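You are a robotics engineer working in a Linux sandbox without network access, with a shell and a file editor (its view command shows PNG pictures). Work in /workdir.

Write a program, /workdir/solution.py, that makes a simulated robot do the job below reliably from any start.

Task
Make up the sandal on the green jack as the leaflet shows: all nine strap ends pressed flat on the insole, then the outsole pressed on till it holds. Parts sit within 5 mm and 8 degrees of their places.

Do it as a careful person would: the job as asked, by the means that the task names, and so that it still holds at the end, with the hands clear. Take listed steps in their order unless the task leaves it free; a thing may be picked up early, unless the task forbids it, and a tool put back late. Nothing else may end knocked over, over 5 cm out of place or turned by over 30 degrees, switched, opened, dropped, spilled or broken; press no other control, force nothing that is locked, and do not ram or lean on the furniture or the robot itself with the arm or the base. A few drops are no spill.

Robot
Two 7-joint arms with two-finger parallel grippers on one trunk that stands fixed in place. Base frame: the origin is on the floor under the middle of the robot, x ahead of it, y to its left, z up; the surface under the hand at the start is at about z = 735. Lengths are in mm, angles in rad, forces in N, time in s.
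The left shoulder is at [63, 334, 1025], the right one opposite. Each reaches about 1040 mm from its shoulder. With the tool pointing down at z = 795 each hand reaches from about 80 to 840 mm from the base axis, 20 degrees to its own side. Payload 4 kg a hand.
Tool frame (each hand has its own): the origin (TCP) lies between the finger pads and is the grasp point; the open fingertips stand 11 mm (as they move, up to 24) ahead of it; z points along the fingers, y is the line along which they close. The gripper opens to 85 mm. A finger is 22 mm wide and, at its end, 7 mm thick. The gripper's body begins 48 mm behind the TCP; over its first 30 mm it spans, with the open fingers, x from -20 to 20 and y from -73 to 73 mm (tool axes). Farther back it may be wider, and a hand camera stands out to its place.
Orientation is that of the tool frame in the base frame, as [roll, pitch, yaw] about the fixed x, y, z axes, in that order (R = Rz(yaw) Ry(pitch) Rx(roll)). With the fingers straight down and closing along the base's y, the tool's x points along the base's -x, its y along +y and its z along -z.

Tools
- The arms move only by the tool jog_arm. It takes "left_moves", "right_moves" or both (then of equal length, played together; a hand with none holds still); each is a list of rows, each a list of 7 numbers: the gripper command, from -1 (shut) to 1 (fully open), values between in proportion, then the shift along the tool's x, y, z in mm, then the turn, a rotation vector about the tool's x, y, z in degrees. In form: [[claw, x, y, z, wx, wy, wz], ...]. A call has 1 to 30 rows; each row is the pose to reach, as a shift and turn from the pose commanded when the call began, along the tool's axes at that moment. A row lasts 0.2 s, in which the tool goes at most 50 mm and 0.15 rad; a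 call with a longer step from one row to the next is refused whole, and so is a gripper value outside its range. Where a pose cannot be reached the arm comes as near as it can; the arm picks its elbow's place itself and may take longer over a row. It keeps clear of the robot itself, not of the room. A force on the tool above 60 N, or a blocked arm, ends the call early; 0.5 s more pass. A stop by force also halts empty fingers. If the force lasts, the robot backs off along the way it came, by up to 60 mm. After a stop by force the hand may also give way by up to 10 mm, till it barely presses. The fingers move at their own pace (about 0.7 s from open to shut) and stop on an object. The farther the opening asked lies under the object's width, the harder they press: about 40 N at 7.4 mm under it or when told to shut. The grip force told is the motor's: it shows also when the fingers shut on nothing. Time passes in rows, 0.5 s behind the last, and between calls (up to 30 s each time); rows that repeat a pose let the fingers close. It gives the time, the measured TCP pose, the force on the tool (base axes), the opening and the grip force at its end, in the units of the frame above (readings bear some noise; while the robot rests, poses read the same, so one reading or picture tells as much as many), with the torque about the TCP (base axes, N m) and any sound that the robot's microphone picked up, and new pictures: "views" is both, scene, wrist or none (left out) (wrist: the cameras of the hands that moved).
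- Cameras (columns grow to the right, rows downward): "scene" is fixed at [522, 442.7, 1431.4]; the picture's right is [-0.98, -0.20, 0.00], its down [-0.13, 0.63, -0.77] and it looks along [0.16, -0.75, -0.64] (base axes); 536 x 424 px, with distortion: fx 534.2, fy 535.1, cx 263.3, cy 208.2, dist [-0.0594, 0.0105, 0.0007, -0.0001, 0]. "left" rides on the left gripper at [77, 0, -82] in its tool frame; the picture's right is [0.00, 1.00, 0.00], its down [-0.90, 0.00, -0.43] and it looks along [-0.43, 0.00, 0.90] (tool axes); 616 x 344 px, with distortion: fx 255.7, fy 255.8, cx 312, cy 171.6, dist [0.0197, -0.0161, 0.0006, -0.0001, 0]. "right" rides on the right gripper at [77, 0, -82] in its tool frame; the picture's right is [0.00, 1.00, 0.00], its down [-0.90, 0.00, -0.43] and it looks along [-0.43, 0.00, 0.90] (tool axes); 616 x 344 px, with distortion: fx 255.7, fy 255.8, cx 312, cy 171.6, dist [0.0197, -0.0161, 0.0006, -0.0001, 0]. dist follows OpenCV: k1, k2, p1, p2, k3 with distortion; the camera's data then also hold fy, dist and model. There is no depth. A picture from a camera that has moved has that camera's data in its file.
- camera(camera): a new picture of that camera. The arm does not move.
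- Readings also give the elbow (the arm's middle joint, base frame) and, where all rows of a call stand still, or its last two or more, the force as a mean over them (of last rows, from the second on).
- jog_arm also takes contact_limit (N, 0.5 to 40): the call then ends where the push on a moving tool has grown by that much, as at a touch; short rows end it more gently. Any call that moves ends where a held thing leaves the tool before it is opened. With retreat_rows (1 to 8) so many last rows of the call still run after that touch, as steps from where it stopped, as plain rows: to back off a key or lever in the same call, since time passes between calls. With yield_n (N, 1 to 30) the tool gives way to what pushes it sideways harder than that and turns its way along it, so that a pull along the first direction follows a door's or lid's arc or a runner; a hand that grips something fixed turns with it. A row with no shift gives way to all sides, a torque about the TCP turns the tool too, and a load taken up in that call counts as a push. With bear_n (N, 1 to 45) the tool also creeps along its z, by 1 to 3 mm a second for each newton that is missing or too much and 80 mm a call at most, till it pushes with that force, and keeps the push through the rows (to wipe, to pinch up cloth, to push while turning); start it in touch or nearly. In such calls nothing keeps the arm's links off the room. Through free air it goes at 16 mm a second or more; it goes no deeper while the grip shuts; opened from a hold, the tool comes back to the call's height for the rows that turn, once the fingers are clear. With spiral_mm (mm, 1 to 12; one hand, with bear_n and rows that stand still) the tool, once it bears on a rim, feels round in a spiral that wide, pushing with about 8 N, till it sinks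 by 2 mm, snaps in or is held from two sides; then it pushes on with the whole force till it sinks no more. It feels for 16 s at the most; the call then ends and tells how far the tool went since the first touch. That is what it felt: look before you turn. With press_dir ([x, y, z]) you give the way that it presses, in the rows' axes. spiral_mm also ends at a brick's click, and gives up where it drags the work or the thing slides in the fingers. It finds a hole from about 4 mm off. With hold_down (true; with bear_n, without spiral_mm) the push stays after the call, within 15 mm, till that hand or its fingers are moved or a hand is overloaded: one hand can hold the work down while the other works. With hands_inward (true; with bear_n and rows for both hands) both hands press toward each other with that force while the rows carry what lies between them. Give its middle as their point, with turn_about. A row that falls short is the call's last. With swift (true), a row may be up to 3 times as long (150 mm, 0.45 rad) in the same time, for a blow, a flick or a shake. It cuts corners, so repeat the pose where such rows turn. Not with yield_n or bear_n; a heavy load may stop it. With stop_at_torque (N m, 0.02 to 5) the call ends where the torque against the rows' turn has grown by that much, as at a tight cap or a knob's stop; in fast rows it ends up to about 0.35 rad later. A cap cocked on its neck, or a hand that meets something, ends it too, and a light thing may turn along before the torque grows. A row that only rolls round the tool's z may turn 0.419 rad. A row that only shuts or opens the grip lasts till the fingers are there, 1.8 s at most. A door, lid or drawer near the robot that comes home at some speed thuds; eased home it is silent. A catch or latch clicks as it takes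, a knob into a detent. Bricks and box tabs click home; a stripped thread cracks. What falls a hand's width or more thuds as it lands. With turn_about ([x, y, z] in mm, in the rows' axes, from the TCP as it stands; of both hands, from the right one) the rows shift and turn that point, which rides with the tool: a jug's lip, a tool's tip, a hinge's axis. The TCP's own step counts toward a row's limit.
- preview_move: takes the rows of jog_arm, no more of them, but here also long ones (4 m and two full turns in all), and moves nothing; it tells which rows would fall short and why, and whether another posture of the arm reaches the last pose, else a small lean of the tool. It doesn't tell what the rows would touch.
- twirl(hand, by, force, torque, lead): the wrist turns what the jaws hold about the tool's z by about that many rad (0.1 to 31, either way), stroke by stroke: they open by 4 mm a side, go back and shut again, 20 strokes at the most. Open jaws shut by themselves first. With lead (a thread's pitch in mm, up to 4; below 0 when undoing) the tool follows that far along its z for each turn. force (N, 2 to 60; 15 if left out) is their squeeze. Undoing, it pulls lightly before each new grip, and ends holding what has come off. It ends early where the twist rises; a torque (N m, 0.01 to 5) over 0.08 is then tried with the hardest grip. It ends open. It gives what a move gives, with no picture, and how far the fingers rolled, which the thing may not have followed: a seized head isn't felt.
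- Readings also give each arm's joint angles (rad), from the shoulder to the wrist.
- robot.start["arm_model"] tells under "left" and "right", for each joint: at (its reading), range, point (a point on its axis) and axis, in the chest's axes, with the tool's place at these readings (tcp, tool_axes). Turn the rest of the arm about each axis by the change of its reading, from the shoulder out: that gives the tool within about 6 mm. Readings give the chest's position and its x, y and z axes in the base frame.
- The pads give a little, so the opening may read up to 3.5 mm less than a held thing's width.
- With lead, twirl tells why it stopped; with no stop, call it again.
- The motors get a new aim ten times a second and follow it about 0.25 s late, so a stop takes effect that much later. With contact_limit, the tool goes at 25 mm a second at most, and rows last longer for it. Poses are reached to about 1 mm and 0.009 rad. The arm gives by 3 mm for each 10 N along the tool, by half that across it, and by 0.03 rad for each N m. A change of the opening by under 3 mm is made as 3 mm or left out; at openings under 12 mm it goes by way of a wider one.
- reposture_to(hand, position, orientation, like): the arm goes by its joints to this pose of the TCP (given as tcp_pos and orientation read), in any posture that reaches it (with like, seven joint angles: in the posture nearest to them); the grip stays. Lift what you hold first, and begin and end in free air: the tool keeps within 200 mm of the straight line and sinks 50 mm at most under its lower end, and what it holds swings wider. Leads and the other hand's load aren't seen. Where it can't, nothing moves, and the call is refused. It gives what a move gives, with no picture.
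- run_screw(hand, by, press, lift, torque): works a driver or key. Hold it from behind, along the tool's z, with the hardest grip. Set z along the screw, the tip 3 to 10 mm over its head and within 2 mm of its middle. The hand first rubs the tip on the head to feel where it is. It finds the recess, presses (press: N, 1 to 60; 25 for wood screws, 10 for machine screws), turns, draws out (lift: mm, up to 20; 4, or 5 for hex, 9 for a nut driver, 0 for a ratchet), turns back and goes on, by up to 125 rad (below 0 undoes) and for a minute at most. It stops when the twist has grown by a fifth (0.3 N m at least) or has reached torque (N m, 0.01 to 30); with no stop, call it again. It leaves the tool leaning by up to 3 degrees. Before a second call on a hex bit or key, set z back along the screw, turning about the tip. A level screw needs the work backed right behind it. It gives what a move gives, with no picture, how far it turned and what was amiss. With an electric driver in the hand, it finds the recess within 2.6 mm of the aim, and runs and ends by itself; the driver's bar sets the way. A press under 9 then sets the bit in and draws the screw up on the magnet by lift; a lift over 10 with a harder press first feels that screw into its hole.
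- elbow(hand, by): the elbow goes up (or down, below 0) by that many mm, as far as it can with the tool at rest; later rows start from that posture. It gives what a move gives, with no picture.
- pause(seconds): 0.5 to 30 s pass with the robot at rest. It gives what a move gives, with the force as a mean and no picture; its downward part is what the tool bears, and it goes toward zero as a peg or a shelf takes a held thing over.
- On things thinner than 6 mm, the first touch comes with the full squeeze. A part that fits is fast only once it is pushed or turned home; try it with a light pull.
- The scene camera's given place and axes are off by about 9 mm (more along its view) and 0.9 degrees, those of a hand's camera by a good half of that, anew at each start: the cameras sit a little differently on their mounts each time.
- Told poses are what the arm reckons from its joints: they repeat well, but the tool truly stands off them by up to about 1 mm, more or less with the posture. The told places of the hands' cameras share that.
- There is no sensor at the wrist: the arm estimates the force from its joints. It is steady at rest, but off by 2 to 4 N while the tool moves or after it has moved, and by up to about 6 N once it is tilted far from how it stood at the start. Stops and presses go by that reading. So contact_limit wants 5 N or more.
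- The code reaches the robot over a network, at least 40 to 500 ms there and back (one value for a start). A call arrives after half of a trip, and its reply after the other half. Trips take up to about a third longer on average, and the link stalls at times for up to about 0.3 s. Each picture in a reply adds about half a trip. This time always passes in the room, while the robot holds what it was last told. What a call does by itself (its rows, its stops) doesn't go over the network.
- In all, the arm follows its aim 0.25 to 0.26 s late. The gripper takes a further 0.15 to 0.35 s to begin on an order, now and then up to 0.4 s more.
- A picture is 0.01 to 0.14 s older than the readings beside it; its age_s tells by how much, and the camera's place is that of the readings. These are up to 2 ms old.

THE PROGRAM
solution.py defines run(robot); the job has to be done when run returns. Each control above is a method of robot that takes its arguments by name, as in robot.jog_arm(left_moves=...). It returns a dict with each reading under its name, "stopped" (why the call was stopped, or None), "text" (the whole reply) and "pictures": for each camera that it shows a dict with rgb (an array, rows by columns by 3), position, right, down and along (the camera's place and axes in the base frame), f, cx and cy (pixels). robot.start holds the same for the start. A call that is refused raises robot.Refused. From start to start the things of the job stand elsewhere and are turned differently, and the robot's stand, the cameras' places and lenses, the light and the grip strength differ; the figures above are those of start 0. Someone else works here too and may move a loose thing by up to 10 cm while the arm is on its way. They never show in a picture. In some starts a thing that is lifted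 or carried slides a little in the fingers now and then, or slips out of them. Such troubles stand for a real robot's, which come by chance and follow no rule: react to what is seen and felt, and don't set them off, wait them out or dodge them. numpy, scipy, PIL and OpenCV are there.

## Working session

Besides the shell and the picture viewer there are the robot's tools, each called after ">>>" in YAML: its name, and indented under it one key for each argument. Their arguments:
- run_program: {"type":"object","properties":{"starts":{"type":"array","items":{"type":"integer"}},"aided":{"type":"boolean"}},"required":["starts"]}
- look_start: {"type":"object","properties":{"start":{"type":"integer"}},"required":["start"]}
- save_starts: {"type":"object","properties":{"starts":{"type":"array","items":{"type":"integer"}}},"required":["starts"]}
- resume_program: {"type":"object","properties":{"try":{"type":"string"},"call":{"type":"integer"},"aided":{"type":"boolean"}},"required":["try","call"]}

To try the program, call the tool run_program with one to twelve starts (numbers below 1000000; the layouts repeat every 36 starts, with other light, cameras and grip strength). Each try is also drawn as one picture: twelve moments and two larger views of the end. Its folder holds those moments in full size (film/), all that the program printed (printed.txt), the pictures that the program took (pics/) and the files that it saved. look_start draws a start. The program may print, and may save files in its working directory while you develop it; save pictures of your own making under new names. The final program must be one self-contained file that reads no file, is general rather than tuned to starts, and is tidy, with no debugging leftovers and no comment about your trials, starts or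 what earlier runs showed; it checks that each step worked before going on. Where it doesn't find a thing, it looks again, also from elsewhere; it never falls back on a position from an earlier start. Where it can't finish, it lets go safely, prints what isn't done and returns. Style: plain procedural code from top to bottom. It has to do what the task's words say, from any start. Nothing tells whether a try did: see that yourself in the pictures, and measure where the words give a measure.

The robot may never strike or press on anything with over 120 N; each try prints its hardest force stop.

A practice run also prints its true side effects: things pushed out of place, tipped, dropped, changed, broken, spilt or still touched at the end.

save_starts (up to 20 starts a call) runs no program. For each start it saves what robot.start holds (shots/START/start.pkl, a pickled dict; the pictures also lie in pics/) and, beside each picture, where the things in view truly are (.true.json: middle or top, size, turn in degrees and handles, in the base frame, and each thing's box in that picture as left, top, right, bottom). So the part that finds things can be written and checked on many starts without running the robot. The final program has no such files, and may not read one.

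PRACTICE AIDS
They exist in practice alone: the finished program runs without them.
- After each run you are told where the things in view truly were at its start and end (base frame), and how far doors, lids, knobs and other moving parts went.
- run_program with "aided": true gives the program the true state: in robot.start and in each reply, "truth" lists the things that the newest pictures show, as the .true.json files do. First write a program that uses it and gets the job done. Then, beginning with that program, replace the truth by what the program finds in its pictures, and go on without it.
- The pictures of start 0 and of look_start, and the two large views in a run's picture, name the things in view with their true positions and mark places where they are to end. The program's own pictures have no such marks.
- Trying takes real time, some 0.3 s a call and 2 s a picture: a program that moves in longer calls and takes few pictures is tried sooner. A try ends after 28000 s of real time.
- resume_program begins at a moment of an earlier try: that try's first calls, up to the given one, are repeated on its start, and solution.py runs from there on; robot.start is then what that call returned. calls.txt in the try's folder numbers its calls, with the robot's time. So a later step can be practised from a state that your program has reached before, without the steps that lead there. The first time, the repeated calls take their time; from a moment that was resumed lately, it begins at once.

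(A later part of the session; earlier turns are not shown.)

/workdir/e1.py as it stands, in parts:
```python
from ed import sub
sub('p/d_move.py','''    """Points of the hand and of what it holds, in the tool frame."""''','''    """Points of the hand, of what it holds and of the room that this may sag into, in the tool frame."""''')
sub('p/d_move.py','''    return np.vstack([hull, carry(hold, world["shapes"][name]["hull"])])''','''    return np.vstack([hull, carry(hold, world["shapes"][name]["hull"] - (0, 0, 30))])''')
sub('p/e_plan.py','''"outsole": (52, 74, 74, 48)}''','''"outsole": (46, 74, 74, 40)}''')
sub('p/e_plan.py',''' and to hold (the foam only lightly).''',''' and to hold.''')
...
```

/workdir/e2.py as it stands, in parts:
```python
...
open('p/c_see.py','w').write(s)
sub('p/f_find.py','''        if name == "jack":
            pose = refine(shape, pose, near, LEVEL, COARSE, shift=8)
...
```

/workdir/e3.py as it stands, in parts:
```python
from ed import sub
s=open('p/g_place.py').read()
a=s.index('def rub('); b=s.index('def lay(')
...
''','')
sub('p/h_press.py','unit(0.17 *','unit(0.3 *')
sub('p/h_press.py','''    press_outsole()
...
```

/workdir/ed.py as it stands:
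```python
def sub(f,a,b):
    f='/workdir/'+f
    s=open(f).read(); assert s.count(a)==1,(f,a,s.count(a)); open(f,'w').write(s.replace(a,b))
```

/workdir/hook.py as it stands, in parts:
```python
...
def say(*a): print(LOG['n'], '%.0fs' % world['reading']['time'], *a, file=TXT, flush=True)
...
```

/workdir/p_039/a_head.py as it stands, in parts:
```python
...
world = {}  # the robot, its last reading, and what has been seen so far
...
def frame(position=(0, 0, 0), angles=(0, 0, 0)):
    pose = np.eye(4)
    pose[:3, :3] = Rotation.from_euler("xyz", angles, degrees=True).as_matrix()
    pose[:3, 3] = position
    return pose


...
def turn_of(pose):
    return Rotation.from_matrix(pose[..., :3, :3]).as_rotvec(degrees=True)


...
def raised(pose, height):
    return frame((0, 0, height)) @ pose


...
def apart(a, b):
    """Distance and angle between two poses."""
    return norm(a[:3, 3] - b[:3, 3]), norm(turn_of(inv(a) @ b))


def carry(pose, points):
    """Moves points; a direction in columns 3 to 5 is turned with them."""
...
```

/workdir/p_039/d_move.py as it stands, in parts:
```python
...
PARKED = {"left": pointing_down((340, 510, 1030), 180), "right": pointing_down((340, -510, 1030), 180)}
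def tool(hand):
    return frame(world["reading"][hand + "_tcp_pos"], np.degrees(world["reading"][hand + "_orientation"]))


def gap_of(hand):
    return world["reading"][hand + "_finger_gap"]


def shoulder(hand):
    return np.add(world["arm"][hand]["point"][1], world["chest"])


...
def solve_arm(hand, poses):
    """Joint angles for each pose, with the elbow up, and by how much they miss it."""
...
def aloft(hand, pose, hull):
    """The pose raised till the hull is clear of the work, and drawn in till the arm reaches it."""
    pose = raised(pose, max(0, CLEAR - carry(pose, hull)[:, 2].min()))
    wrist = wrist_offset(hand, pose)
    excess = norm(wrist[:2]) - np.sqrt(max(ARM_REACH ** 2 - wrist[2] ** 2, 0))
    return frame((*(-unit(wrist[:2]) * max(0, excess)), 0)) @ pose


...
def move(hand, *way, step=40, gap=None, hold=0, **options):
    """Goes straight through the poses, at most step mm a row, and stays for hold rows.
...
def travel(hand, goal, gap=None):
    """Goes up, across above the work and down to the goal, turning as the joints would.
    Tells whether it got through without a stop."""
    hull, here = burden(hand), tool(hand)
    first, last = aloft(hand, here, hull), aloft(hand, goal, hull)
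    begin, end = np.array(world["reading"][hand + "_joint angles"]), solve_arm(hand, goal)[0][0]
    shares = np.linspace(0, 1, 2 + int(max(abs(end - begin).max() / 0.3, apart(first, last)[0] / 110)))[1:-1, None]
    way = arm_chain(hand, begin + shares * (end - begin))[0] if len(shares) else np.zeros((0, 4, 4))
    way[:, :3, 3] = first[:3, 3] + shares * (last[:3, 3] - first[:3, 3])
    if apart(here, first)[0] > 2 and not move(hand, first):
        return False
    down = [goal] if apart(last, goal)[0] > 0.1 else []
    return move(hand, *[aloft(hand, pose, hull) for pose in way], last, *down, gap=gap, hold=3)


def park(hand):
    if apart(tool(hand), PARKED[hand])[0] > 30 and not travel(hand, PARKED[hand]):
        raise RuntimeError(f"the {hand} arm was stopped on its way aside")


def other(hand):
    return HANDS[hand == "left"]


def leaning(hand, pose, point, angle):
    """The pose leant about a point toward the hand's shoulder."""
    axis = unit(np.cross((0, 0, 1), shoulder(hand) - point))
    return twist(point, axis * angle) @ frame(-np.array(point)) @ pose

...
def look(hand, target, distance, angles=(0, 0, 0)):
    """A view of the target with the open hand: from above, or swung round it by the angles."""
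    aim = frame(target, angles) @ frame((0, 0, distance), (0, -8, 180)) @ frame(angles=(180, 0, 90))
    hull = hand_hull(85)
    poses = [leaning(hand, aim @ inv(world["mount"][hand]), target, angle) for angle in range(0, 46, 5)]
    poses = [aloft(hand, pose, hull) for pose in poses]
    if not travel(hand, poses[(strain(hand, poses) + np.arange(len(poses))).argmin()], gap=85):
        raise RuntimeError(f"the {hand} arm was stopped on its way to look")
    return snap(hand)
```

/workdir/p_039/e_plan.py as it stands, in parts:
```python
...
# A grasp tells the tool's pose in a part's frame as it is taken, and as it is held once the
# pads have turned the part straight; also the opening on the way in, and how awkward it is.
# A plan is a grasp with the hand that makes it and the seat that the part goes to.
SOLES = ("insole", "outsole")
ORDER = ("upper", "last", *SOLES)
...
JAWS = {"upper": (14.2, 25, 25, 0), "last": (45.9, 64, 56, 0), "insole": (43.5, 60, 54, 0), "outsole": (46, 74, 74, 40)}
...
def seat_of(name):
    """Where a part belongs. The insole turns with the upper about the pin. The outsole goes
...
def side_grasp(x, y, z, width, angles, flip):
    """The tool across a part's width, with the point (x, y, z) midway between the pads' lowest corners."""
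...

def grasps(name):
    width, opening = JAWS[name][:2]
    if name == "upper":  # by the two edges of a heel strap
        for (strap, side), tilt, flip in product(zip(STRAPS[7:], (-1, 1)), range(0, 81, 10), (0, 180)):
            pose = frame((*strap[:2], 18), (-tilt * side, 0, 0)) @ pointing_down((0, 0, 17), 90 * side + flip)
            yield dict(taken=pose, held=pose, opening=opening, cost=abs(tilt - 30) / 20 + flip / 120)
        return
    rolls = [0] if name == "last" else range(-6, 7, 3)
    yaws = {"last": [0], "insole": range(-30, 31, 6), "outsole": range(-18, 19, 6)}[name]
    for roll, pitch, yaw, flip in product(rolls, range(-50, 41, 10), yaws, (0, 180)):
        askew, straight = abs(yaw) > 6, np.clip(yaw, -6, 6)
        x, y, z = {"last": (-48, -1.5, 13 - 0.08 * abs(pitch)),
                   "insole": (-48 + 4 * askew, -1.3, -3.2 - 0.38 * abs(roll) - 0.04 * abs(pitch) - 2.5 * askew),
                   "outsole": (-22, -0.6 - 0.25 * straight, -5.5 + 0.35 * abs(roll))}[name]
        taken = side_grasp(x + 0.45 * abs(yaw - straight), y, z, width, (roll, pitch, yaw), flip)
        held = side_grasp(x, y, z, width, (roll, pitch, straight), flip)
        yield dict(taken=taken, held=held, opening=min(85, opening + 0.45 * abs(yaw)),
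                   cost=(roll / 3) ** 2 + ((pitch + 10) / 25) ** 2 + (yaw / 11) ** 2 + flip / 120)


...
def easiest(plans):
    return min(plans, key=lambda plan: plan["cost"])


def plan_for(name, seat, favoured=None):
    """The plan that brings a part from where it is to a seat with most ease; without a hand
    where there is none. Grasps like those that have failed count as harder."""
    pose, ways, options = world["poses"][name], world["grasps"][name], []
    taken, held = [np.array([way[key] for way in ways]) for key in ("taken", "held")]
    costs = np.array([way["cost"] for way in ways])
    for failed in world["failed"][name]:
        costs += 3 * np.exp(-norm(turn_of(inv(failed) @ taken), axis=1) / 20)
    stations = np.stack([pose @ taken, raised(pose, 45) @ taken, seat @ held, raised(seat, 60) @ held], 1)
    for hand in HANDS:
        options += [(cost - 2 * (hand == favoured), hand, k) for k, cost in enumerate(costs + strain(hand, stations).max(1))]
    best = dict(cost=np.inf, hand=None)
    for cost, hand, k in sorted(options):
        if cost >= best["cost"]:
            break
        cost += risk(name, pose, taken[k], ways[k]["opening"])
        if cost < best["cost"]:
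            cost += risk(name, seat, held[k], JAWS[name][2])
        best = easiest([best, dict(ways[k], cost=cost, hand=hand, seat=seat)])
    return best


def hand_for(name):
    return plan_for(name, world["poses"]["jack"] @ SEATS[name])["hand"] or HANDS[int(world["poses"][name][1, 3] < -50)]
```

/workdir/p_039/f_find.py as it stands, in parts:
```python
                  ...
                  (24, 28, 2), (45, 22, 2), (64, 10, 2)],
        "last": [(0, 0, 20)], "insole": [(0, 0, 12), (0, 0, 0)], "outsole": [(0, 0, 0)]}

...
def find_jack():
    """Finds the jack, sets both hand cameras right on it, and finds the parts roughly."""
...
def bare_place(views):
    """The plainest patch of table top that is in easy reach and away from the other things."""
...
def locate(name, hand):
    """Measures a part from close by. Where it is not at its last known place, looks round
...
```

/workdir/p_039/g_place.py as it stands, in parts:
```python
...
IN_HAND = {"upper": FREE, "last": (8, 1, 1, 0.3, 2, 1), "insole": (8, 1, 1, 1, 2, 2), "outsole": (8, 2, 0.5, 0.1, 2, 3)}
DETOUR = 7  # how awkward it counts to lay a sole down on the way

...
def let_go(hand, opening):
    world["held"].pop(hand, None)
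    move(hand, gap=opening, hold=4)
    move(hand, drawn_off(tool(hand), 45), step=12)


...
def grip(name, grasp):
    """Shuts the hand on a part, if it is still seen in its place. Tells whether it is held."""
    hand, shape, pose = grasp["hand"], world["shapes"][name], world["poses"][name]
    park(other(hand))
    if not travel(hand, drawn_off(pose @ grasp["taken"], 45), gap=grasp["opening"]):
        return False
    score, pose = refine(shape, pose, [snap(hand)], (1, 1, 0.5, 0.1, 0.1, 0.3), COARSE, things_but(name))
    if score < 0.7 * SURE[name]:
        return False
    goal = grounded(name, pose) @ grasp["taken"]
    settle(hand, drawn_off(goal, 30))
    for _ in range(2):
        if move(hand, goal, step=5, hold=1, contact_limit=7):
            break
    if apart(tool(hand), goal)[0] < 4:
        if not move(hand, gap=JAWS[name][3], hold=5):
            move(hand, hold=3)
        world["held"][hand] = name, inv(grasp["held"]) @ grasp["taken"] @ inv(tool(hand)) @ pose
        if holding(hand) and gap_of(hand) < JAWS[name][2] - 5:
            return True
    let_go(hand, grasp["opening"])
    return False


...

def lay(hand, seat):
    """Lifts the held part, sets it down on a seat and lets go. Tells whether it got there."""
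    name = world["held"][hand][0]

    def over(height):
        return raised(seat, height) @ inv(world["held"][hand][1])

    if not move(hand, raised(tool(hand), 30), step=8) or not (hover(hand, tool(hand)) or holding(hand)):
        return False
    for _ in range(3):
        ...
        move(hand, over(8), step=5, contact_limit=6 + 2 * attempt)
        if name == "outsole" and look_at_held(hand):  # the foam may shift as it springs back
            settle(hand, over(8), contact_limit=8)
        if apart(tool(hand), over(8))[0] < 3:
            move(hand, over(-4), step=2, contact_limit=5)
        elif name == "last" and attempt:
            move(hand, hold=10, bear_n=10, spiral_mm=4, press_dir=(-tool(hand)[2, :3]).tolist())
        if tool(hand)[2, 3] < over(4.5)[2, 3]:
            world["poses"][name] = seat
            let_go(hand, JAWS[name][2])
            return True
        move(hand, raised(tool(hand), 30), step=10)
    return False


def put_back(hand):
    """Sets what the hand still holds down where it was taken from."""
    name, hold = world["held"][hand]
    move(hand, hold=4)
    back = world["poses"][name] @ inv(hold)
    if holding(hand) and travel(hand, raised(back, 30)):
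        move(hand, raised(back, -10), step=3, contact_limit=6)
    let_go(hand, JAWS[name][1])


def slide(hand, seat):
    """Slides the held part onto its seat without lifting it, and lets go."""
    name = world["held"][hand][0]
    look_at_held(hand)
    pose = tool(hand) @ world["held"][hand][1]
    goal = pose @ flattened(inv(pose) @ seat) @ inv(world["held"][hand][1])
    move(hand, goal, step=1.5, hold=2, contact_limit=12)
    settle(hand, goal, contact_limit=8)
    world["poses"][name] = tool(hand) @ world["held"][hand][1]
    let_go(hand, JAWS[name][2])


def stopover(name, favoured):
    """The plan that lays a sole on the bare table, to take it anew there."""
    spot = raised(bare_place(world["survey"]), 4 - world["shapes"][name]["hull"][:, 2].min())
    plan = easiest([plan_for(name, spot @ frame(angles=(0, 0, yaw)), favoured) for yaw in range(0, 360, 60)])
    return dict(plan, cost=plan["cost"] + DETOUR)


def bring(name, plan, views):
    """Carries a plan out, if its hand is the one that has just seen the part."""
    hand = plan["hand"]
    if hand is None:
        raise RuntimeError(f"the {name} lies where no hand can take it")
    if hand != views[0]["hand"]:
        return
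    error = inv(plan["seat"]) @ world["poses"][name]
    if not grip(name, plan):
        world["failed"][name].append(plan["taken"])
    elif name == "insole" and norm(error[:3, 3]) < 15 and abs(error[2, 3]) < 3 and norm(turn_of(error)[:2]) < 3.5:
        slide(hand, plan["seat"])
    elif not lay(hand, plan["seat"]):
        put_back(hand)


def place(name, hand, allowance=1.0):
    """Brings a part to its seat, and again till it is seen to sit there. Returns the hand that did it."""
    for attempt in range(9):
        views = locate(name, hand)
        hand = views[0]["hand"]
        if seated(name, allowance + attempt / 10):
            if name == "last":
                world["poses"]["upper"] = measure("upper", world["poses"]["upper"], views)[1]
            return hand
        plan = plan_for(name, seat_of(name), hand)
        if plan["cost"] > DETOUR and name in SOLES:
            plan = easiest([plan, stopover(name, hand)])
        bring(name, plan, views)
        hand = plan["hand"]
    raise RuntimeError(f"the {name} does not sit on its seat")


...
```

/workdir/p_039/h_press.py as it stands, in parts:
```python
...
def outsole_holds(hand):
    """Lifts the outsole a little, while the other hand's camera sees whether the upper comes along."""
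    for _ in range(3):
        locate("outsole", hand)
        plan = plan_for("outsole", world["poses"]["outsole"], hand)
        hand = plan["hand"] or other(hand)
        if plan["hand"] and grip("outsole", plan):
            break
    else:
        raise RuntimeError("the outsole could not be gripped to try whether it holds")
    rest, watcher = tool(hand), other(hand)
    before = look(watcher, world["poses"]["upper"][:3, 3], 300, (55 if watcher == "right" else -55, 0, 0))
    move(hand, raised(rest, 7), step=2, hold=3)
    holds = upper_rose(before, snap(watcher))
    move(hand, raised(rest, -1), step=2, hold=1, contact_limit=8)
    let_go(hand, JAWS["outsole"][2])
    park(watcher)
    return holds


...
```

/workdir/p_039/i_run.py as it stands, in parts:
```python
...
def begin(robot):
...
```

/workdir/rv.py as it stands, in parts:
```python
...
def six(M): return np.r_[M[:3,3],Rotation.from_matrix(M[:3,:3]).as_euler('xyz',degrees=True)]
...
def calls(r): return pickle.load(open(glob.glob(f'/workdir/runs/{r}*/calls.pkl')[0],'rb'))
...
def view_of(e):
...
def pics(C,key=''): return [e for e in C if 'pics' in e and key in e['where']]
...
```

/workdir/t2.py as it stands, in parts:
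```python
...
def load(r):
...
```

```bash
cd /workdir && export OMP_NUM_THREADS=1 OPENBLAS_NUM_THREADS=1; python - <<'E'
from ed import sub
sub('p/e_plan.py','''# pads have turned the part straight; also the opening on the way in, and how awkward it is.''',
'''# pads have turned the part straight; also the openings on the way in and out, and how awkward it is.''')
sub('p/e_plan.py','''def grasps(name):
    width, opening = JAWS[name][:2]
''','''def righting_grasps():
    """Grasps for a last that has fallen over: from its sole's edge to its cone, or from the cone's side."""
    sections = [(45, 2.7, 5, 61), (-45, -4.2, 5, 61), (55, 5.6, 0, 68), (-55, -7.1, 0, 68), (180, -1, 22, 46)]
    for (roll, y, z, width), x, pitch, flip in product(sections, (-45, -30), range(-60, 61, 15), (0, 180)):
        pose = frame((x, y, z), (roll, 0, 0)) @ side_grasp(0, 0, 0, width, (0, pitch, 0), flip)
        yield dict(taken=pose, held=pose, opening=width + 12, release=width + 12,
                   cost=width / 10 - x / 30 + (pitch / 30) ** 2 + flip / 120)


def grasps(name):
    width, opening, release = JAWS[name][:3]
    if name == "last":
        yield from righting_grasps()
''')
sub('p/e_plan.py','''opening=opening, cost=abs(tilt''','''opening=opening, release=release, cost=abs(tilt''')
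sub('p/e_plan.py','''opening=min(85, opening + 0.45 * abs(yaw)),''','''opening=min(85, opening + 0.45 * abs(yaw)), release=release,''')
sub('p/e_plan.py','''held[k], JAWS[name][2])''','''held[k], ways[k]["release"])''')
sub('p/f_find.py','''        "last": [(0, 0, 20)], "insole"''','''        "last": [(0, 0, 20), (0, 0, 0), (0, 35, 0), (70, 0, 0), (-70, 0, 0), (180, 0, 0)],
        "insole"''')
sub('p/g_place.py','''gap_of(hand) < JAWS[name][2] - 5''','''gap_of(hand) < grasp["release"] - 5''')
sub('p/g_place.py','''def lay(hand, seat):
    """Lifts the held part, sets it down on a seat and lets go. Tells whether it got there."""''','''def lay(hand, seat):
    """Lifts the held part and sets it down on a seat. Tells whether it got there."""''')
sub('p/g_place.py','''            world["poses"][name] = seat
            let_go(hand, JAWS[name][2])
''','''            world["poses"][name] = seat
''')
sub('p/g_place.py','''    let_go(hand, JAWS[name][1])''','''    let_go(hand, max(JAWS[name][1], gap_of(hand) + 10))''')
sub('p/g_place.py','''without lifting it, and lets go."""''','''without lifting it."""''')
sub('p/g_place.py','''[1]
    let_go(hand, JAWS[name][2])
''','''[1]
''')
sub('p/g_place.py','''        world["failed"][name].append(plan["taken"])
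    elif name == "insole" and norm(error[:3, 3]) < 15 and abs(error[2, 3]) < 3 and norm(turn_of(error)[:2]) < 3.5:
        slide(hand, plan["seat"])
    elif not lay(hand, plan["seat"]):
        put_back(hand)''','''        world["failed"][name].append(plan["taken"])
    elif name == "insole" and norm(error[:3, 3]) < 15 and abs(error[2, 3]) < 3 and norm(turn_of(error)[:2]) < 3.5:
        slide(hand, plan["seat"])
        let_go(hand, plan["release"])
    elif lay(hand, plan["seat"]):
        let_go(hand, plan["release"])
    else:
        put_back(hand)''')
sub('p/g_place.py','''    """The plan that lays a sole on the bare table, to take it anew there."""
    spot = raised(bare_place(world["survey"]), 4 - world["shapes"][name]["hull"][:, 2].min())
    plan = easiest([plan_for(name, spot @ frame(angles=(0, 0, yaw)), favoured) for yaw in range(0, 360, 60)])''',
'''    """The plan that sets a part on the bare table, to take it anew there. A last that lies on its
    sole cannot be turned all the way at once: it is set on its toe, to tip over from there."""
    lie = frame(angles=(0, 60 * (world["poses"][name][2, 2] < -0.5), 0))
    lie = raised(lie, 4 - carry(lie, world["shapes"][name]["hull"])[:, 2].min())
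    spot = bare_place(world["survey"])
    plan = easiest([plan_for(name, spot @ frame(angles=(0, 0, yaw)) @ lie, favoured) for yaw in range(0, 360, 60)])''')
sub('p/g_place.py','''if plan["cost"] > DETOUR and name in SOLES:''','''if plan["cost"] > DETOUR:''')
sub('p/g_place.py','''to lay a sole down on the way''','''to set a part down on the way''')
sub('p/h_press.py','''let_go(hand, JAWS["outsole"][2])''','''let_go(hand, plan["release"])''')
sub('p/d_move.py','''def shoulder(hand):''','''def joints(hand):
    return np.array(world["reading"][hand + "_joint angles"])


def shoulder(hand):''')
sub('p/d_move.py','''np.array(world["reading"][hand + "_joint angles"]), solve''','''joints(hand), solve''')
sub('p/d_move.py','''def park(hand):
    if apart(tool(hand), PARKED[hand])[0] > 30 and not travel(hand, PARKED[hand]):
        raise RuntimeError(f"the {hand} arm was stopped on its way aside")
''','''def park(hand):
    if apart(tool(hand), PARKED[hand])[0] > 30 and not travel(hand, PARKED[hand]):
        raise RuntimeError(f"the {hand} arm was stopped on its way aside")


def unwind(hand):
    """Where the upper arm has tipped over backward, the shoulder winds toward its end. This undoes that."""
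    if joints(hand)[1] < -0.15:
        park(hand)
        world["reading"] = world["robot"].reposture_to(
            hand=hand, position=world["reading"][hand + "_tcp_pos"], orientation=world["reading"][hand + "_orientation"],
            like=solve_arm(hand, tool(hand))[0][0].tolist())
''')
sub('p/d_move.py','''    poses = [aloft(hand, pose, hull) for pose in poses]
''','''    poses = [aloft(hand, pose, hull) for pose in poses]
    unwind(hand)
''')
E
grep -n "JAWS" p/*.py | cut -c1-150; cat > t.py <<'E'
exec(open("rv.py").read())
C=calls("039_start1021")
S=[view_of(e) for e in pics(C,'survey') if e['n']<30]
V=[view_of(e) for e in pics(C) if e['n'] in (96,98,100)]
world.update(arm=pickle.load(open('shots/0/start.pkl','rb'))['arm_model'],chest=np.array([0,0,1024.8]),survey=S,grasps={n:list(grasps(n)) for n in ORDER},failed={n:[] for n in ORDER})
def d(p):
    if not p['hand']: return 'none'
    G=p['taken']; return f"{p['hand']} cost {p['cost']:.1f} open {p['opening']} dir {-G[:3,2]} seat {six(p['seat'])}"
for P in [frame((568,-324,758.4),(61,10,-13)),frame((568,-324,759),(71,0,-13)),frame((568,-334,757.5),(-72,0,-13)),frame((568,-334,766.5),(180,0,-13)),frame((520,-360,763),(0,35,-13)),frame((400,-100,766.5),(180,0,60)),frame((400,-100,757.5),(-72,0,100))]:
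    world['poses']['last']=P; t=time.time()
    print(six(P),d(plan_for('last',seat_of('last'),'right')),'|',d(stopover('last','right')),round(time.time()-t,1))
E
python t.py
```

```text
p/e_plan.py:12:JAWS = {"upper": (14.2, 25, 25, 0), "last": (45.9, 64, 56, 0), "insole": (43.5, 60, 54, 0), "outsole": (46, 74, 74, 40)}
p/e_plan.py:52:    width, opening, release = JAWS[name][:3]
p/g_place.py:22:    return gap_of(hand) > 0.5 * JAWS[world["held"][hand][0]][0] and world["reading"][hand + "_grasp_force"] > 2
p/g_place.py:40:        if not move(hand, gap=JAWS[name][3], hold=5):
p/g_place.py:134:    let_go(hand, max(JAWS[name][1], gap_of(hand) + 10))
[ 568.  -324.   758.4   61.    10.   -13. ] right cost -0.9 open 64.0 dir [ 0. -0.  1.] seat [ 641.1 -248.7  815.8    0.     0.    -9.2] | right cost 5.0 open 64.0 dir [-0.2 -0.   1. ] seat [ 381.  -160.   770.6    0.     0.     0. ] 1.7
[ 568. -324.  759.   71.    0.  -13.] none | right cost 12.1 open 73 dir [0.  0.7 0.7] seat [ 381.  -160.   770.6    0.     0.     0. ] 2.2
[ 568.  -334.   757.5  -72.     0.   -13. ] none | none 4.3
[ 568.  -334.   766.5  180.     0.   -13. ] none | left cost 17.7 open 58 dir [-0.7 -0.  -0.7] seat [ 381.  -160.   790.5    0.    60.     0. ] 2.4
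[ 520. -360.  763.    0.   35.  -13.] right cost -0.9 open 64.0 dir [ 0. -0.  1.] seat [ 641.1 -248.7  815.8    0.     0.    -9.2] | right cost 5.0 open 64.0 dir [-0.2 -0.   1. ] seat [ 381.  -160.   770.6    0.     0.     0. ] 1.5
[ 400.  -100.   766.5  180.     0.    60. ] none | left cost 15.1 open 58 dir [-0.7 -0.  -0.7] seat [ 387.  -280.   790.5    0.    60.  -120. ] 2.6
[ 400.  -100.   757.5  -72.     0.   100. ] none | right cost 12.3 open 73 dir [ 0.3 -0.7  0.7] seat [ 387.  -280.   770.6    0.     0.     0. ] 2.3
```

```bash
cd /workdir && export OMP_NUM_THREADS=1 OPENBLAS_NUM_THREADS=1; python - <<'E'
from ed import sub
import re
s=open('p/g_place.py').read()
a=s.index('def stopover'); b=s.index('def bring')
s=s[:a]+'''def stopover(name, favoured):
    """The plan that sets a part on the bare table, to take it anew there: upright, or else as it lies.
    A last that is upside down cannot be turned all the way: it is set on its toe, to tip over from there."""
    pose, spot = world["poses"][name], bare_place(world["survey"])
    for turn in (frame(angles=(0, 60 * (pose[2, 2] < -0.5), 0)), frame(-pose[:3, 3]) @ pose):
        lie = raised(turn, 4 - carry(turn, world["shapes"][name]["hull"])[:, 2].min())
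        plan = easiest([plan_for(name, spot @ frame(angles=(0, 0, yaw)) @ lie, favoured) for yaw in range(0, 360, 60)])
        if plan["hand"]:
            break
    return dict(plan, cost=plan["cost"] + DETOUR)


'''+s[b:]
open('p/g_place.py','w').write(s)
sub('p/e_plan.py','''    """Grasps for a last that has fallen over: from its sole's edge to its cone, or from the cone's side."""
    sections = [(45, 2.7, 5, 61), (-45, -4.2, 5, 61), (55, 5.6, 0, 68), (-55, -7.1, 0, 68), (180, -1, 22, 46)]
''','''    """Grasps for a last that has fallen over, from all round its heel."""
    sections = [(45, 2.7, 5, 61), (55, 5.6, 0, 68), (90, 4, 0, 63), (180, -1, 22, 46),
                (-45, -4.2, 5, 61), (-55, -7.1, 0, 68), (-90, -5.5, 0, 63)]
''')
E
python t.py
cat > x.py <<'E'
DROPS=[35,60,90,45]
def _run(robot):
    begin(robot); find_jack(); place('upper',hand_for('upper'))
    locate('last',hand_for('last')); home=world['poses']['last']
    rng=np.random.default_rng(int(abs(home[0,3])*100))
    for k in range(3):
        try:
            views=locate('last','right'); plan=plan_for('last',home,'right'); hand=plan['hand']
            if not grip('last',plan): return
            h=rng.uniform(30,90)
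            move(hand,raised(tool(hand),30),step=8)
            if k: travel(hand,raised(home,h)@inv(world['held'][hand][1]))
            else: move(hand,raised(home,h)@inv(world['held'][hand][1]))
            move(hand,gap=50,hold=4); world['poses']['last']=home; let_go(hand,64); say('DROP',h); world['failed']['last']=[]
            place('last',hand)
        except RuntimeError as e:
            say('FAIL',e); print(e); break
E
./mk.sh hook.py x.py
```

```text
[ 568.  -324.   758.4   61.    10.   -13. ] right cost -0.9 open 64.0 dir [ 0. -0.  1.] seat [ 641.1 -248.7  815.8    0.     0.    -9.2] | right cost 5.0 open 64.0 dir [-0.2 -0.   1. ] seat [ 381.  -160.   770.6    0.     0.     0. ] 1.7
[ 568. -324.  759.   71.    0.  -13.] none | right cost 12.1 open 73 dir [0.  0.7 0.7] seat [ 381.  -160.   770.6    0.     0.     0. ] 2.5
[ 568.  -334.   757.5  -72.     0.   -13. ] none | right cost 12.3 open 75 dir [ 0. -1.  0.] seat [ 381.  -160.   761.8  -72.     0.   -13. ] 6.9
[ 568.  -334.   766.5  180.     0.   -13. ] none | left cost 17.7 open 58 dir [-0.7 -0.  -0.7] seat [ 381.  -160.   790.5    0.    60.     0. ] 3.2
[ 520. -360.  763.    0.   35.  -13.] right cost -0.9 open 64.0 dir [ 0. -0.  1.] seat [ 641.1 -248.7  815.8    0.     0.    -9.2] | right cost 5.0 open 64.0 dir [-0.2 -0.   1. ] seat [ 381.  -160.   770.6    0.     0.     0. ] 1.8
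[ 400.  -100.   766.5  180.     0.    60. ] none | left cost 15.1 open 58 dir [-0.7 -0.  -0.7] seat [ 387.  -280.   790.5    0.    60.  -120. ] 3.1
[ 400.  -100.   757.5  -72.     0.   100. ] none | right cost 12.3 open 73 dir [ 0.3 -0.7  0.7] seat [ 387.  -280.   770.6    0.     0.     0. ] 2.9
1557 solution.py
```

>>> run_program:
  starts: [1019,1021,1014,1016]
  aided: true

```text
start 1019: the program ran to its end; ended at 623 s after 328 calls; force stops 0; side effects: pair toe strap left was pushed out of place; picture: runs/040_start1019/film.png
truly, at the start (base frame, mm): moulded upper middle [496.0, -87.0, 769.0], turned -87.0 degrees; drilled last middle [682.0, -300.0, 786.0], turned 24.0 degrees; cemented insole middle [775.0, -127.0, 749.0], turned -72.0 degrees; filled outsole middle [725.0, 39.0, 742.0], turned -72.0 degrees; eighth strap end middle [464.0, -62.0, 811.0], turned to 125.0 degrees (shut 0.0, open 125.0); ninth strap end middle [528.0, -59.0, 811.0], turned to 125.0 degrees (shut 0.0, open 125.0); seventh strap end middle [462.0, -106.0, 810.0], turned to 125.0 degrees (shut 0.0, open 125.0); fifth strap end middle [482.0, -150.0, 810.0], turned to 125.0 degrees (shut 0.0, open 125.0); first strap end middle [535.0, -95.0, 810.0], turned to 125.0 degrees (shut 0.0, open 125.0); sixth strap end middle [468.0, -130.0, 810.0], turned to 125.0 degrees (shut 0.0, open 125.0); fourth strap end middle [509.0, -163.0, 810.0], turned to 125.0 degrees (shut 0.0, open 125.0); second strap end middle [536.0, -118.0, 810.0], turned to 125.0 degrees (shut 0.0, open 125.0); third strap end middle [533.0, -143.0, 810.0], turned to 125.0 degrees (shut 0.0, open 125.0); toe rest middle [574.0, 20.0, 753.0], turned 11.0 degrees; polishing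 cloth middle [490.0, 298.0, 755.0], its own corners [[446.0, 410.0, 738.0], [485.0, 315.0, 736.0], [601.0, 211.0, 736.0], [437.0, 328.0, 748.0]], 20% lying open
truly, at the end (base frame, mm): moulded upper middle [623.0, -125.0, 819.0], turned 12.0 degrees; drilled last middle [690.0, -293.0, 765.0], turned 100.0 degrees; cemented insole middle [775.0, -127.0, 749.0], turned -72.0 degrees; filled outsole middle [725.0, 39.0, 742.0], turned -72.0 degrees; ninth strap end middle [590.0, -98.0, 861.0], turned to 125.0 degrees (shut 0.0, open 125.0); eighth strap end middle [603.0, -161.0, 861.0], turned to 125.0 degrees (shut 0.0, open 125.0); toe rest middle [574.0, 20.0, 753.0], turned 11.0 degrees; polishing cloth middle [490.0, 298.0, 755.0], its own corners [[446.0, 410.0, 738.0], [485.0, 315.0, 736.0], [601.0, 211.0, 736.0], [437.0, 328.0, 748.0]], 20% lying open; left footbed middle [646.0, -424.0, 750.0], turned 11.0 degrees; rib rest middle [646.0, -424.0, 741.0], turned 11.0 degrees; peg block middle [630.0, -326.0, 753.0], turned 13.0 degrees; left tread sole middle [666.0, -522.0, 742.0], turned 11.0 degrees
truly, parts that move: eighth strap end turns from 0 (shut) to 125 (open) degrees: 125 at the start, 125 to 125 on the way, 125 at the end; ninth strap end turns from 0 (shut) to 125 (open) degrees: 125 at the start, 125 to 125 on the way, 125 at the end; seventh strap end turns from 0 (shut) to 125 (open) degrees: 125 at the start, 125 to 125 on the way, 125 at the end; fifth strap end turns from 0 (shut) to 125 (open) degrees: 125 at the start, 125 to 125 on the way, 125 at the end; first strap end turns from 0 (shut) to 125 (open) degrees: 125 at the start, 125 to 125 on the way, 125 at the end; sixth strap end turns from 0 (shut) to 125 (open) degrees: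 125 at the start, 125 to 125 on the way, 125 at the end; fourth strap end turns from 0 (shut) to 125 (open) degrees: 125 at the start, 125 to 125 on the way, 125 at the end; second strap end turns from 0 (shut) to 125 (open) degrees: 125 at the start, 125 to 125 on the way, 125 at the end
the last was not found

start 1021: the program ran to its end; ended at 964 s after 538 calls; force stops 0; side effects: none; picture: runs/040_start1021/film.png
truly, at the start (base frame, mm): moulded upper middle [543.0, -110.0, 781.0], turned -51.0 degrees; drilled last middle [495.0, -293.0, 786.0], turned -1.0 degrees; cemented insole middle [686.0, -417.0, 749.0], turned -63.0 degrees; filled outsole middle [765.0, -127.0, 742.0], turned -70.0 degrees; eighth strap end middle [503.0, -109.0, 823.0], turned to 125.0 degrees (shut 0.0, open 125.0); ninth strap end middle [553.0, -69.0, 823.0], turned to 125.0 degrees (shut 0.0, open 125.0); seventh strap end middle [527.0, -146.0, 822.0], turned to 125.0 degrees (shut 0.0, open 125.0); first strap end middle [580.0, -94.0, 822.0], turned to 125.0 degrees (shut 0.0, open 125.0); sixth strap end middle [546.0, -162.0, 822.0], turned to 125.0 degrees (shut 0.0, open 125.0); second strap end middle [594.0, -112.0, 822.0], turned to 125.0 degrees (shut 0.0, open 125.0); fifth strap end middle [569.0, -170.0, 822.0], turned to 125.0 degrees (shut 0.0, open 125.0); third strap end middle [606.0, -135.0, 822.0], turned to 125.0 degrees (shut 0.0, open 125.0); left footbed middle [558.0, -540.0, 750.0], turned -9.0 degrees; peg block middle [472.0, -293.0, 753.0], turned -1.0 degrees; fourth strap end middle [599.0, -164.0, 822.0], turned to 125.0 degrees (shut 0.0, open 125.0); rib rest middle [558.0, -540.0, 741.0], turned -9.0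 degrees
truly, at the end (base frame, mm): moulded upper middle [642.0, -251.0, 819.0], turned -10.0 degrees; drilled last middle [564.0, -58.0, 764.0], turned 153.0 degrees; cemented insole middle [686.0, -417.0, 749.0], turned -63.0 degrees; filled outsole middle [765.0, -127.0, 742.0], turned -70.0 degrees; ninth strap end middle [622.0, -214.0, 861.0], turned to 125.0 degrees (shut 0.0, open 125.0); toe rest middle [602.0, -127.0, 753.0], turned -14.0 degrees; eighth strap end middle [611.0, -277.0, 861.0], turned to 125.0 degrees (shut 0.0, open 125.0); peg block middle [438.0, -276.0, 753.0], turned -16.0 degrees; left footbed middle [558.0, -540.0, 750.0], turned -9.0 degrees; rib rest middle [558.0, -540.0, 741.0], turned -9.0 degrees; seventh strap end middle [653.0, -288.0, 860.0], turned to 125.0 degrees (shut 0.0, open 125.0); left tread sole middle [542.0, -639.0, 742.0], turned -9.0 degrees; sixth strap end middle [678.0, -288.0, 860.0], turned to 125.0 degrees (shut 0.0, open 125.0); fourth strap end middle [720.0, -254.0, 860.0], turned to 125.0 degrees (shut 0.0, open 125.0); fifth strap end middle [701.0, -278.0, 860.0], turned to 125.0 degrees (shut 0.0, open 125.0); polishing cloth middle [667.0, 191.0, 755.0], its own corners [[664.0, 311.0, 738.0], [668.0, 209.0, 736.0], [739.0, 71.0, 736.0], [627.0, 238.0, 748.0]], 20% lying open
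truly, parts that move: eighth strap end turns from 0 (shut) to 125 (open) degrees: 125 at the start, 125 to 125 on the way, 125 at the end; ninth strap end turns from 0 (shut) to 125 (open) degrees: 125 at the start, 125 to 125 on the way, 125 at the end; seventh strap end turns from 0 (shut) to 125 (open) degrees: 125 at the start, 125 to 125 on the way, 125 at the end; first strap end turns from 0 (shut) to 125 (open) degrees: 125 at the start, 125 to 125 on the way, 125 at the end; sixth strap end turns from 0 (shut) to 125 (open) degrees: 125 at the start, 125 to 125 on the way, 125 at the end; second strap end turns from 0 (shut) to 125 (open) degrees: 125 at the start, 125 to 125 on the way, 125 at the end; fifth strap end turns from 0 (shut) to 125 (open) degrees: 125 at the start, 125 to 125 on the way, 125 at the end; third strap end turns from 0 (shut) to 125 (open) degrees: 125 at the start, 125 to 125 on the way, 125 at the end
the last was not found

start 1014: the program ran to its end; ended at 1043 s after 441 calls; force stops 0; side effects: none; picture: runs/040_start1014/film.png
truly, at the start (base frame, mm): moulded upper middle [530.0, -85.0, 781.0], turned 62.0 degrees; drilled last middle [535.0, -360.0, 786.0], turned 14.0 degrees; cemented insole middle [768.0, -361.0, 749.0], turned -99.0 degrees; filled outsole middle [795.0, -67.0, 742.0], turned -107.0 degrees; fourth strap end middle [558.0, -12.0, 822.0], turned to 125.0 degrees (shut 0.0, open 125.0); third strap end middle [528.0, -18.0, 822.0], turned to 125.0 degrees (shut 0.0, open 125.0); second strap end middle [512.0, -37.0, 822.0], turned to 125.0 degrees (shut 0.0, open 125.0); fifth strap end middle [575.0, -38.0, 822.0], turned to 125.0 degrees (shut 0.0, open 125.0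); first strap end middle [501.0, -58.0, 822.0], turned to 125.0 degrees (shut 0.0, open 125.0); sixth strap end middle [577.0, -63.0, 822.0], turned to 125.0 degrees (shut 0.0, open 125.0); seventh strap end middle [569.0, -86.0, 822.0], turned to 125.0 degrees (shut 0.0, open 125.0); ninth strap end middle [488.0, -92.0, 823.0], turned to 125.0 degrees (shut 0.0, open 125.0); eighth strap end middle [545.0, -123.0, 823.0], turned to 125.0 degrees (shut 0.0, open 125.0); peg block middle [513.0, -366.0, 753.0], turned 14.0 degrees; left footbed middle [569.0, -499.0, 750.0], turned -5.0 degrees; rib rest middle [568.0, -498.0, 741.0], turned -5.0 degrees
truly, at the end (base frame, mm): moulded upper middle [630.0, -205.0, 819.0], turned -6.0 degrees; drilled last middle [623.0, -20.0, 763.0], turned 147.0 degrees; cemented insole middle [768.0, -361.0, 749.0], turned -99.0 degrees; filled outsole middle [795.0, -67.0, 742.0], turned -107.0 degrees; ninth strap end middle [608.0, -169.0, 861.0], turned to 125.0 degrees (shut 0.0, open 125.0); first strap end middle [644.0, -168.0, 860.0], turned to 125.0 degrees (shut 0.0, open 125.0); eighth strap end middle [601.0, -233.0, 861.0], turned to 125.0 degrees (shut 0.0, open 125.0); second strap end middle [667.0, -170.0, 860.0], turned to 125.0 degrees (shut 0.0, open 125.0); toe rest middle [586.0, -104.0, 753.0], turned 9.0 degrees; third strap end middle [692.0, -177.0, 860.0], turned to 125.0 degrees (shut 0.0, open 125.0); fourth strap end middle [708.0, -203.0, 860.0], turned to 125.0 degrees (shut 0.0, open 125.0); left footbed middle [558.0, -502.0, 750.0], turned -7.0 degrees; peg block middle [512.0, -367.0, 753.0], turned 14.0 degrees; rib rest middle [568.0, -499.0, 741.0], turned -5.0 degrees; left tread sole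 middle [560.0, -598.0, 742.0], turned -5.0 degrees; polishing cloth middle [623.0, 239.0, 755.0], its own corners [[612.0, 358.0, 738.0], [623.0, 256.0, 736.0], [705.0, 124.0, 736.0], [581.0, 282.0, 748.0]], 20% lying open
truly, parts that move: fourth strap end turns from 0 (shut) to 125 (open) degrees: 125 at the start, 125 to 125 on the way, 125 at the end; third strap end turns from 0 (shut) to 125 (open) degrees: 125 at the start, 125 to 125 on the way, 125 at the end; second strap end turns from 0 (shut) to 125 (open) degrees: 125 at the start, 125 to 125 on the way, 125 at the end; fifth strap end turns from 0 (shut) to 125 (open) degrees: 125 at the start, 125 to 125 on the way, 125 at the end; first strap end turns from 0 (shut) to 125 (open) degrees: 125 at the start, 125 to 125 on the way, 125 at the end; sixth strap end turns from 0 (shut) to 125 (open) degrees: 125 at the start, 125 to 125 on the way, 125 at the end; seventh strap end turns from 0 (shut) to 125 (open) degrees: 125 at the start, 125 to 125 on the way, 125 at the end; ninth strap end turns from 0 (shut) to 125 (open) degrees: 125 at the start, 125 to 125 on the way, 125 at the end
the last was not found

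start 1016: the program ran to its end; ended at 829 s after 418 calls; force stops 0; side effects: none; picture: runs/040_start1016/film.png
truly, at the start (base frame, mm): moulded upper middle [484.0, -31.0, 781.0], turned 150.0 degrees; drilled last middle [669.0, -271.0, 786.0], turned -29.0 degrees; cemented insole middle [786.0, -222.0, 749.0], turned -83.0 degrees; filled outsole middle [679.0, 42.0, 742.0], turned -81.0 degrees; seventh strap end middle [486.0, 8.0, 822.0], turned to 125.0 degrees (shut 0.0, open 125.0); sixth strap end middle [463.0, 16.0, 822.0], turned to 125.0 degrees (shut 0.0, open 125.0); eighth strap end middle [522.0, -17.0, 823.0], turned to 125.0 degrees (shut 0.0, open 125.0); fifth strap end middle [438.0, 15.0, 822.0], turned to 125.0 degrees (shut 0.0, open 125.0); fourth strap end middle [412.0, -1.0, 822.0], turned to 125.0 degrees (shut 0.0, open 125.0); third strap end middle [416.0, -31.0, 822.0], turned to 125.0 degrees (shut 0.0, open 125.0); second strap end middle [436.0, -47.0, 822.0], turned to 125.0 degrees (shut 0.0, open 125.0); first strap end middle [456.0, -59.0, 822.0], turned to 125.0 degrees (shut 0.0, open 125.0); ninth strap end middle [489.0, -73.0, 823.0], turned to 125.0 degrees (shut 0.0, open 125.0); toe rest middle [516.0, 1.0, 753.0], turned 28.0 degrees; polishing cloth middle [522.0, 316.0, 755.0], its own corners [[487.0, 430.0, 738.0], [518.0, 333.0, 736.0], [625.0, 220.0, 736.0], [471.0, 350.0, 748.0]], 20% lying open; peg block middle [649.0, -261.0, 753.0], turned -29.0 degrees
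truly, at the end (base frame, mm): moulded upper middle [619.0, -118.0, 819.0], turned 7.0 degrees; drilled last middle [442.0, -258.0, 758.0], turned -25.0 degrees; cemented insole middle [786.0, -222.0, 749.0], turned -83.0 degrees; filled outsole middle [679.0, 42.0, 742.0], turned -81.0 degrees; eighth strap end middle [597.0, -151.0, 861.0], turned to 125.0 degrees (shut 0.0, open 125.0); peg block middle [645.0, -266.0, 753.0], turned -20.0 degrees; ninth strap end middle [590.0, -87.0, 861.0], turned to 125.0 degrees (shut 0.0, open 125.0); seventh strap end middle [641.0, -150.0, 860.0], turned to 125.0 degrees (shut 0.0, open 125.0); rib rest middle [617.0, -417.0, 741.0], turned 7.0 degrees; left footbed middle [618.0, -419.0, 750.0], turned 5.0 degrees; sixth strap end middle [664.0, -143.0, 860.0], turned to 125.0 degrees (shut 0.0, open 125.0); first strap end middle [625.0, -78.0, 860.0], turned to 125.0 degrees (shut 0.0, open 125.0); toe rest middle [516.0, 1.0, 753.0], turned 28.0 degrees; second strap end middle [648.0, -76.0, 860.0], turned to 125.0 degrees (shut 0.0, open 125.0); fifth strap end middle [684.0, -127.0, 860.0], turned to 125.0 degrees (shut 0.0, open 125.0); third strap end middle [673.0, -77.0, 860.0], turned to 125.0 degrees (shut 0.0, open 125.0)
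truly, parts that move: seventh strap end turns from 0 (shut) to 125 (open) degrees: 125 at the start, 125 to 125 on the way, 125 at the end; sixth strap end turns from 0 (shut) to 125 (open) degrees: 125 at the start, 125 to 125 on the way, 125 at the end; eighth strap end turns from 0 (shut) to 125 (open) degrees: 125 at the start, 125 to 125 on the way, 125 at the end; fifth strap end turns from 0 (shut) to 125 (open) degrees: 125 at the start, 125 to 125 on the way, 125 at the end; fourth strap end turns from 0 (shut) to 125 (open) degrees: 125 at the start, 125 to 125 on the way, 125 at the end; third strap end turns from 0 (shut) to 125 (open) degrees: 125 at the start, 125 to 125 on the way, 125 at the end; second strap end turns from 0 (shut) to 125 (open) degrees: 125 at the start, 125 to 125 on the way, 125 at the end; first strap end turns from 0 (shut) to 125 (open) degrees: 125 at the start, 125 to 125 on the way, 125 at the end
the last does not sit on its seat
```

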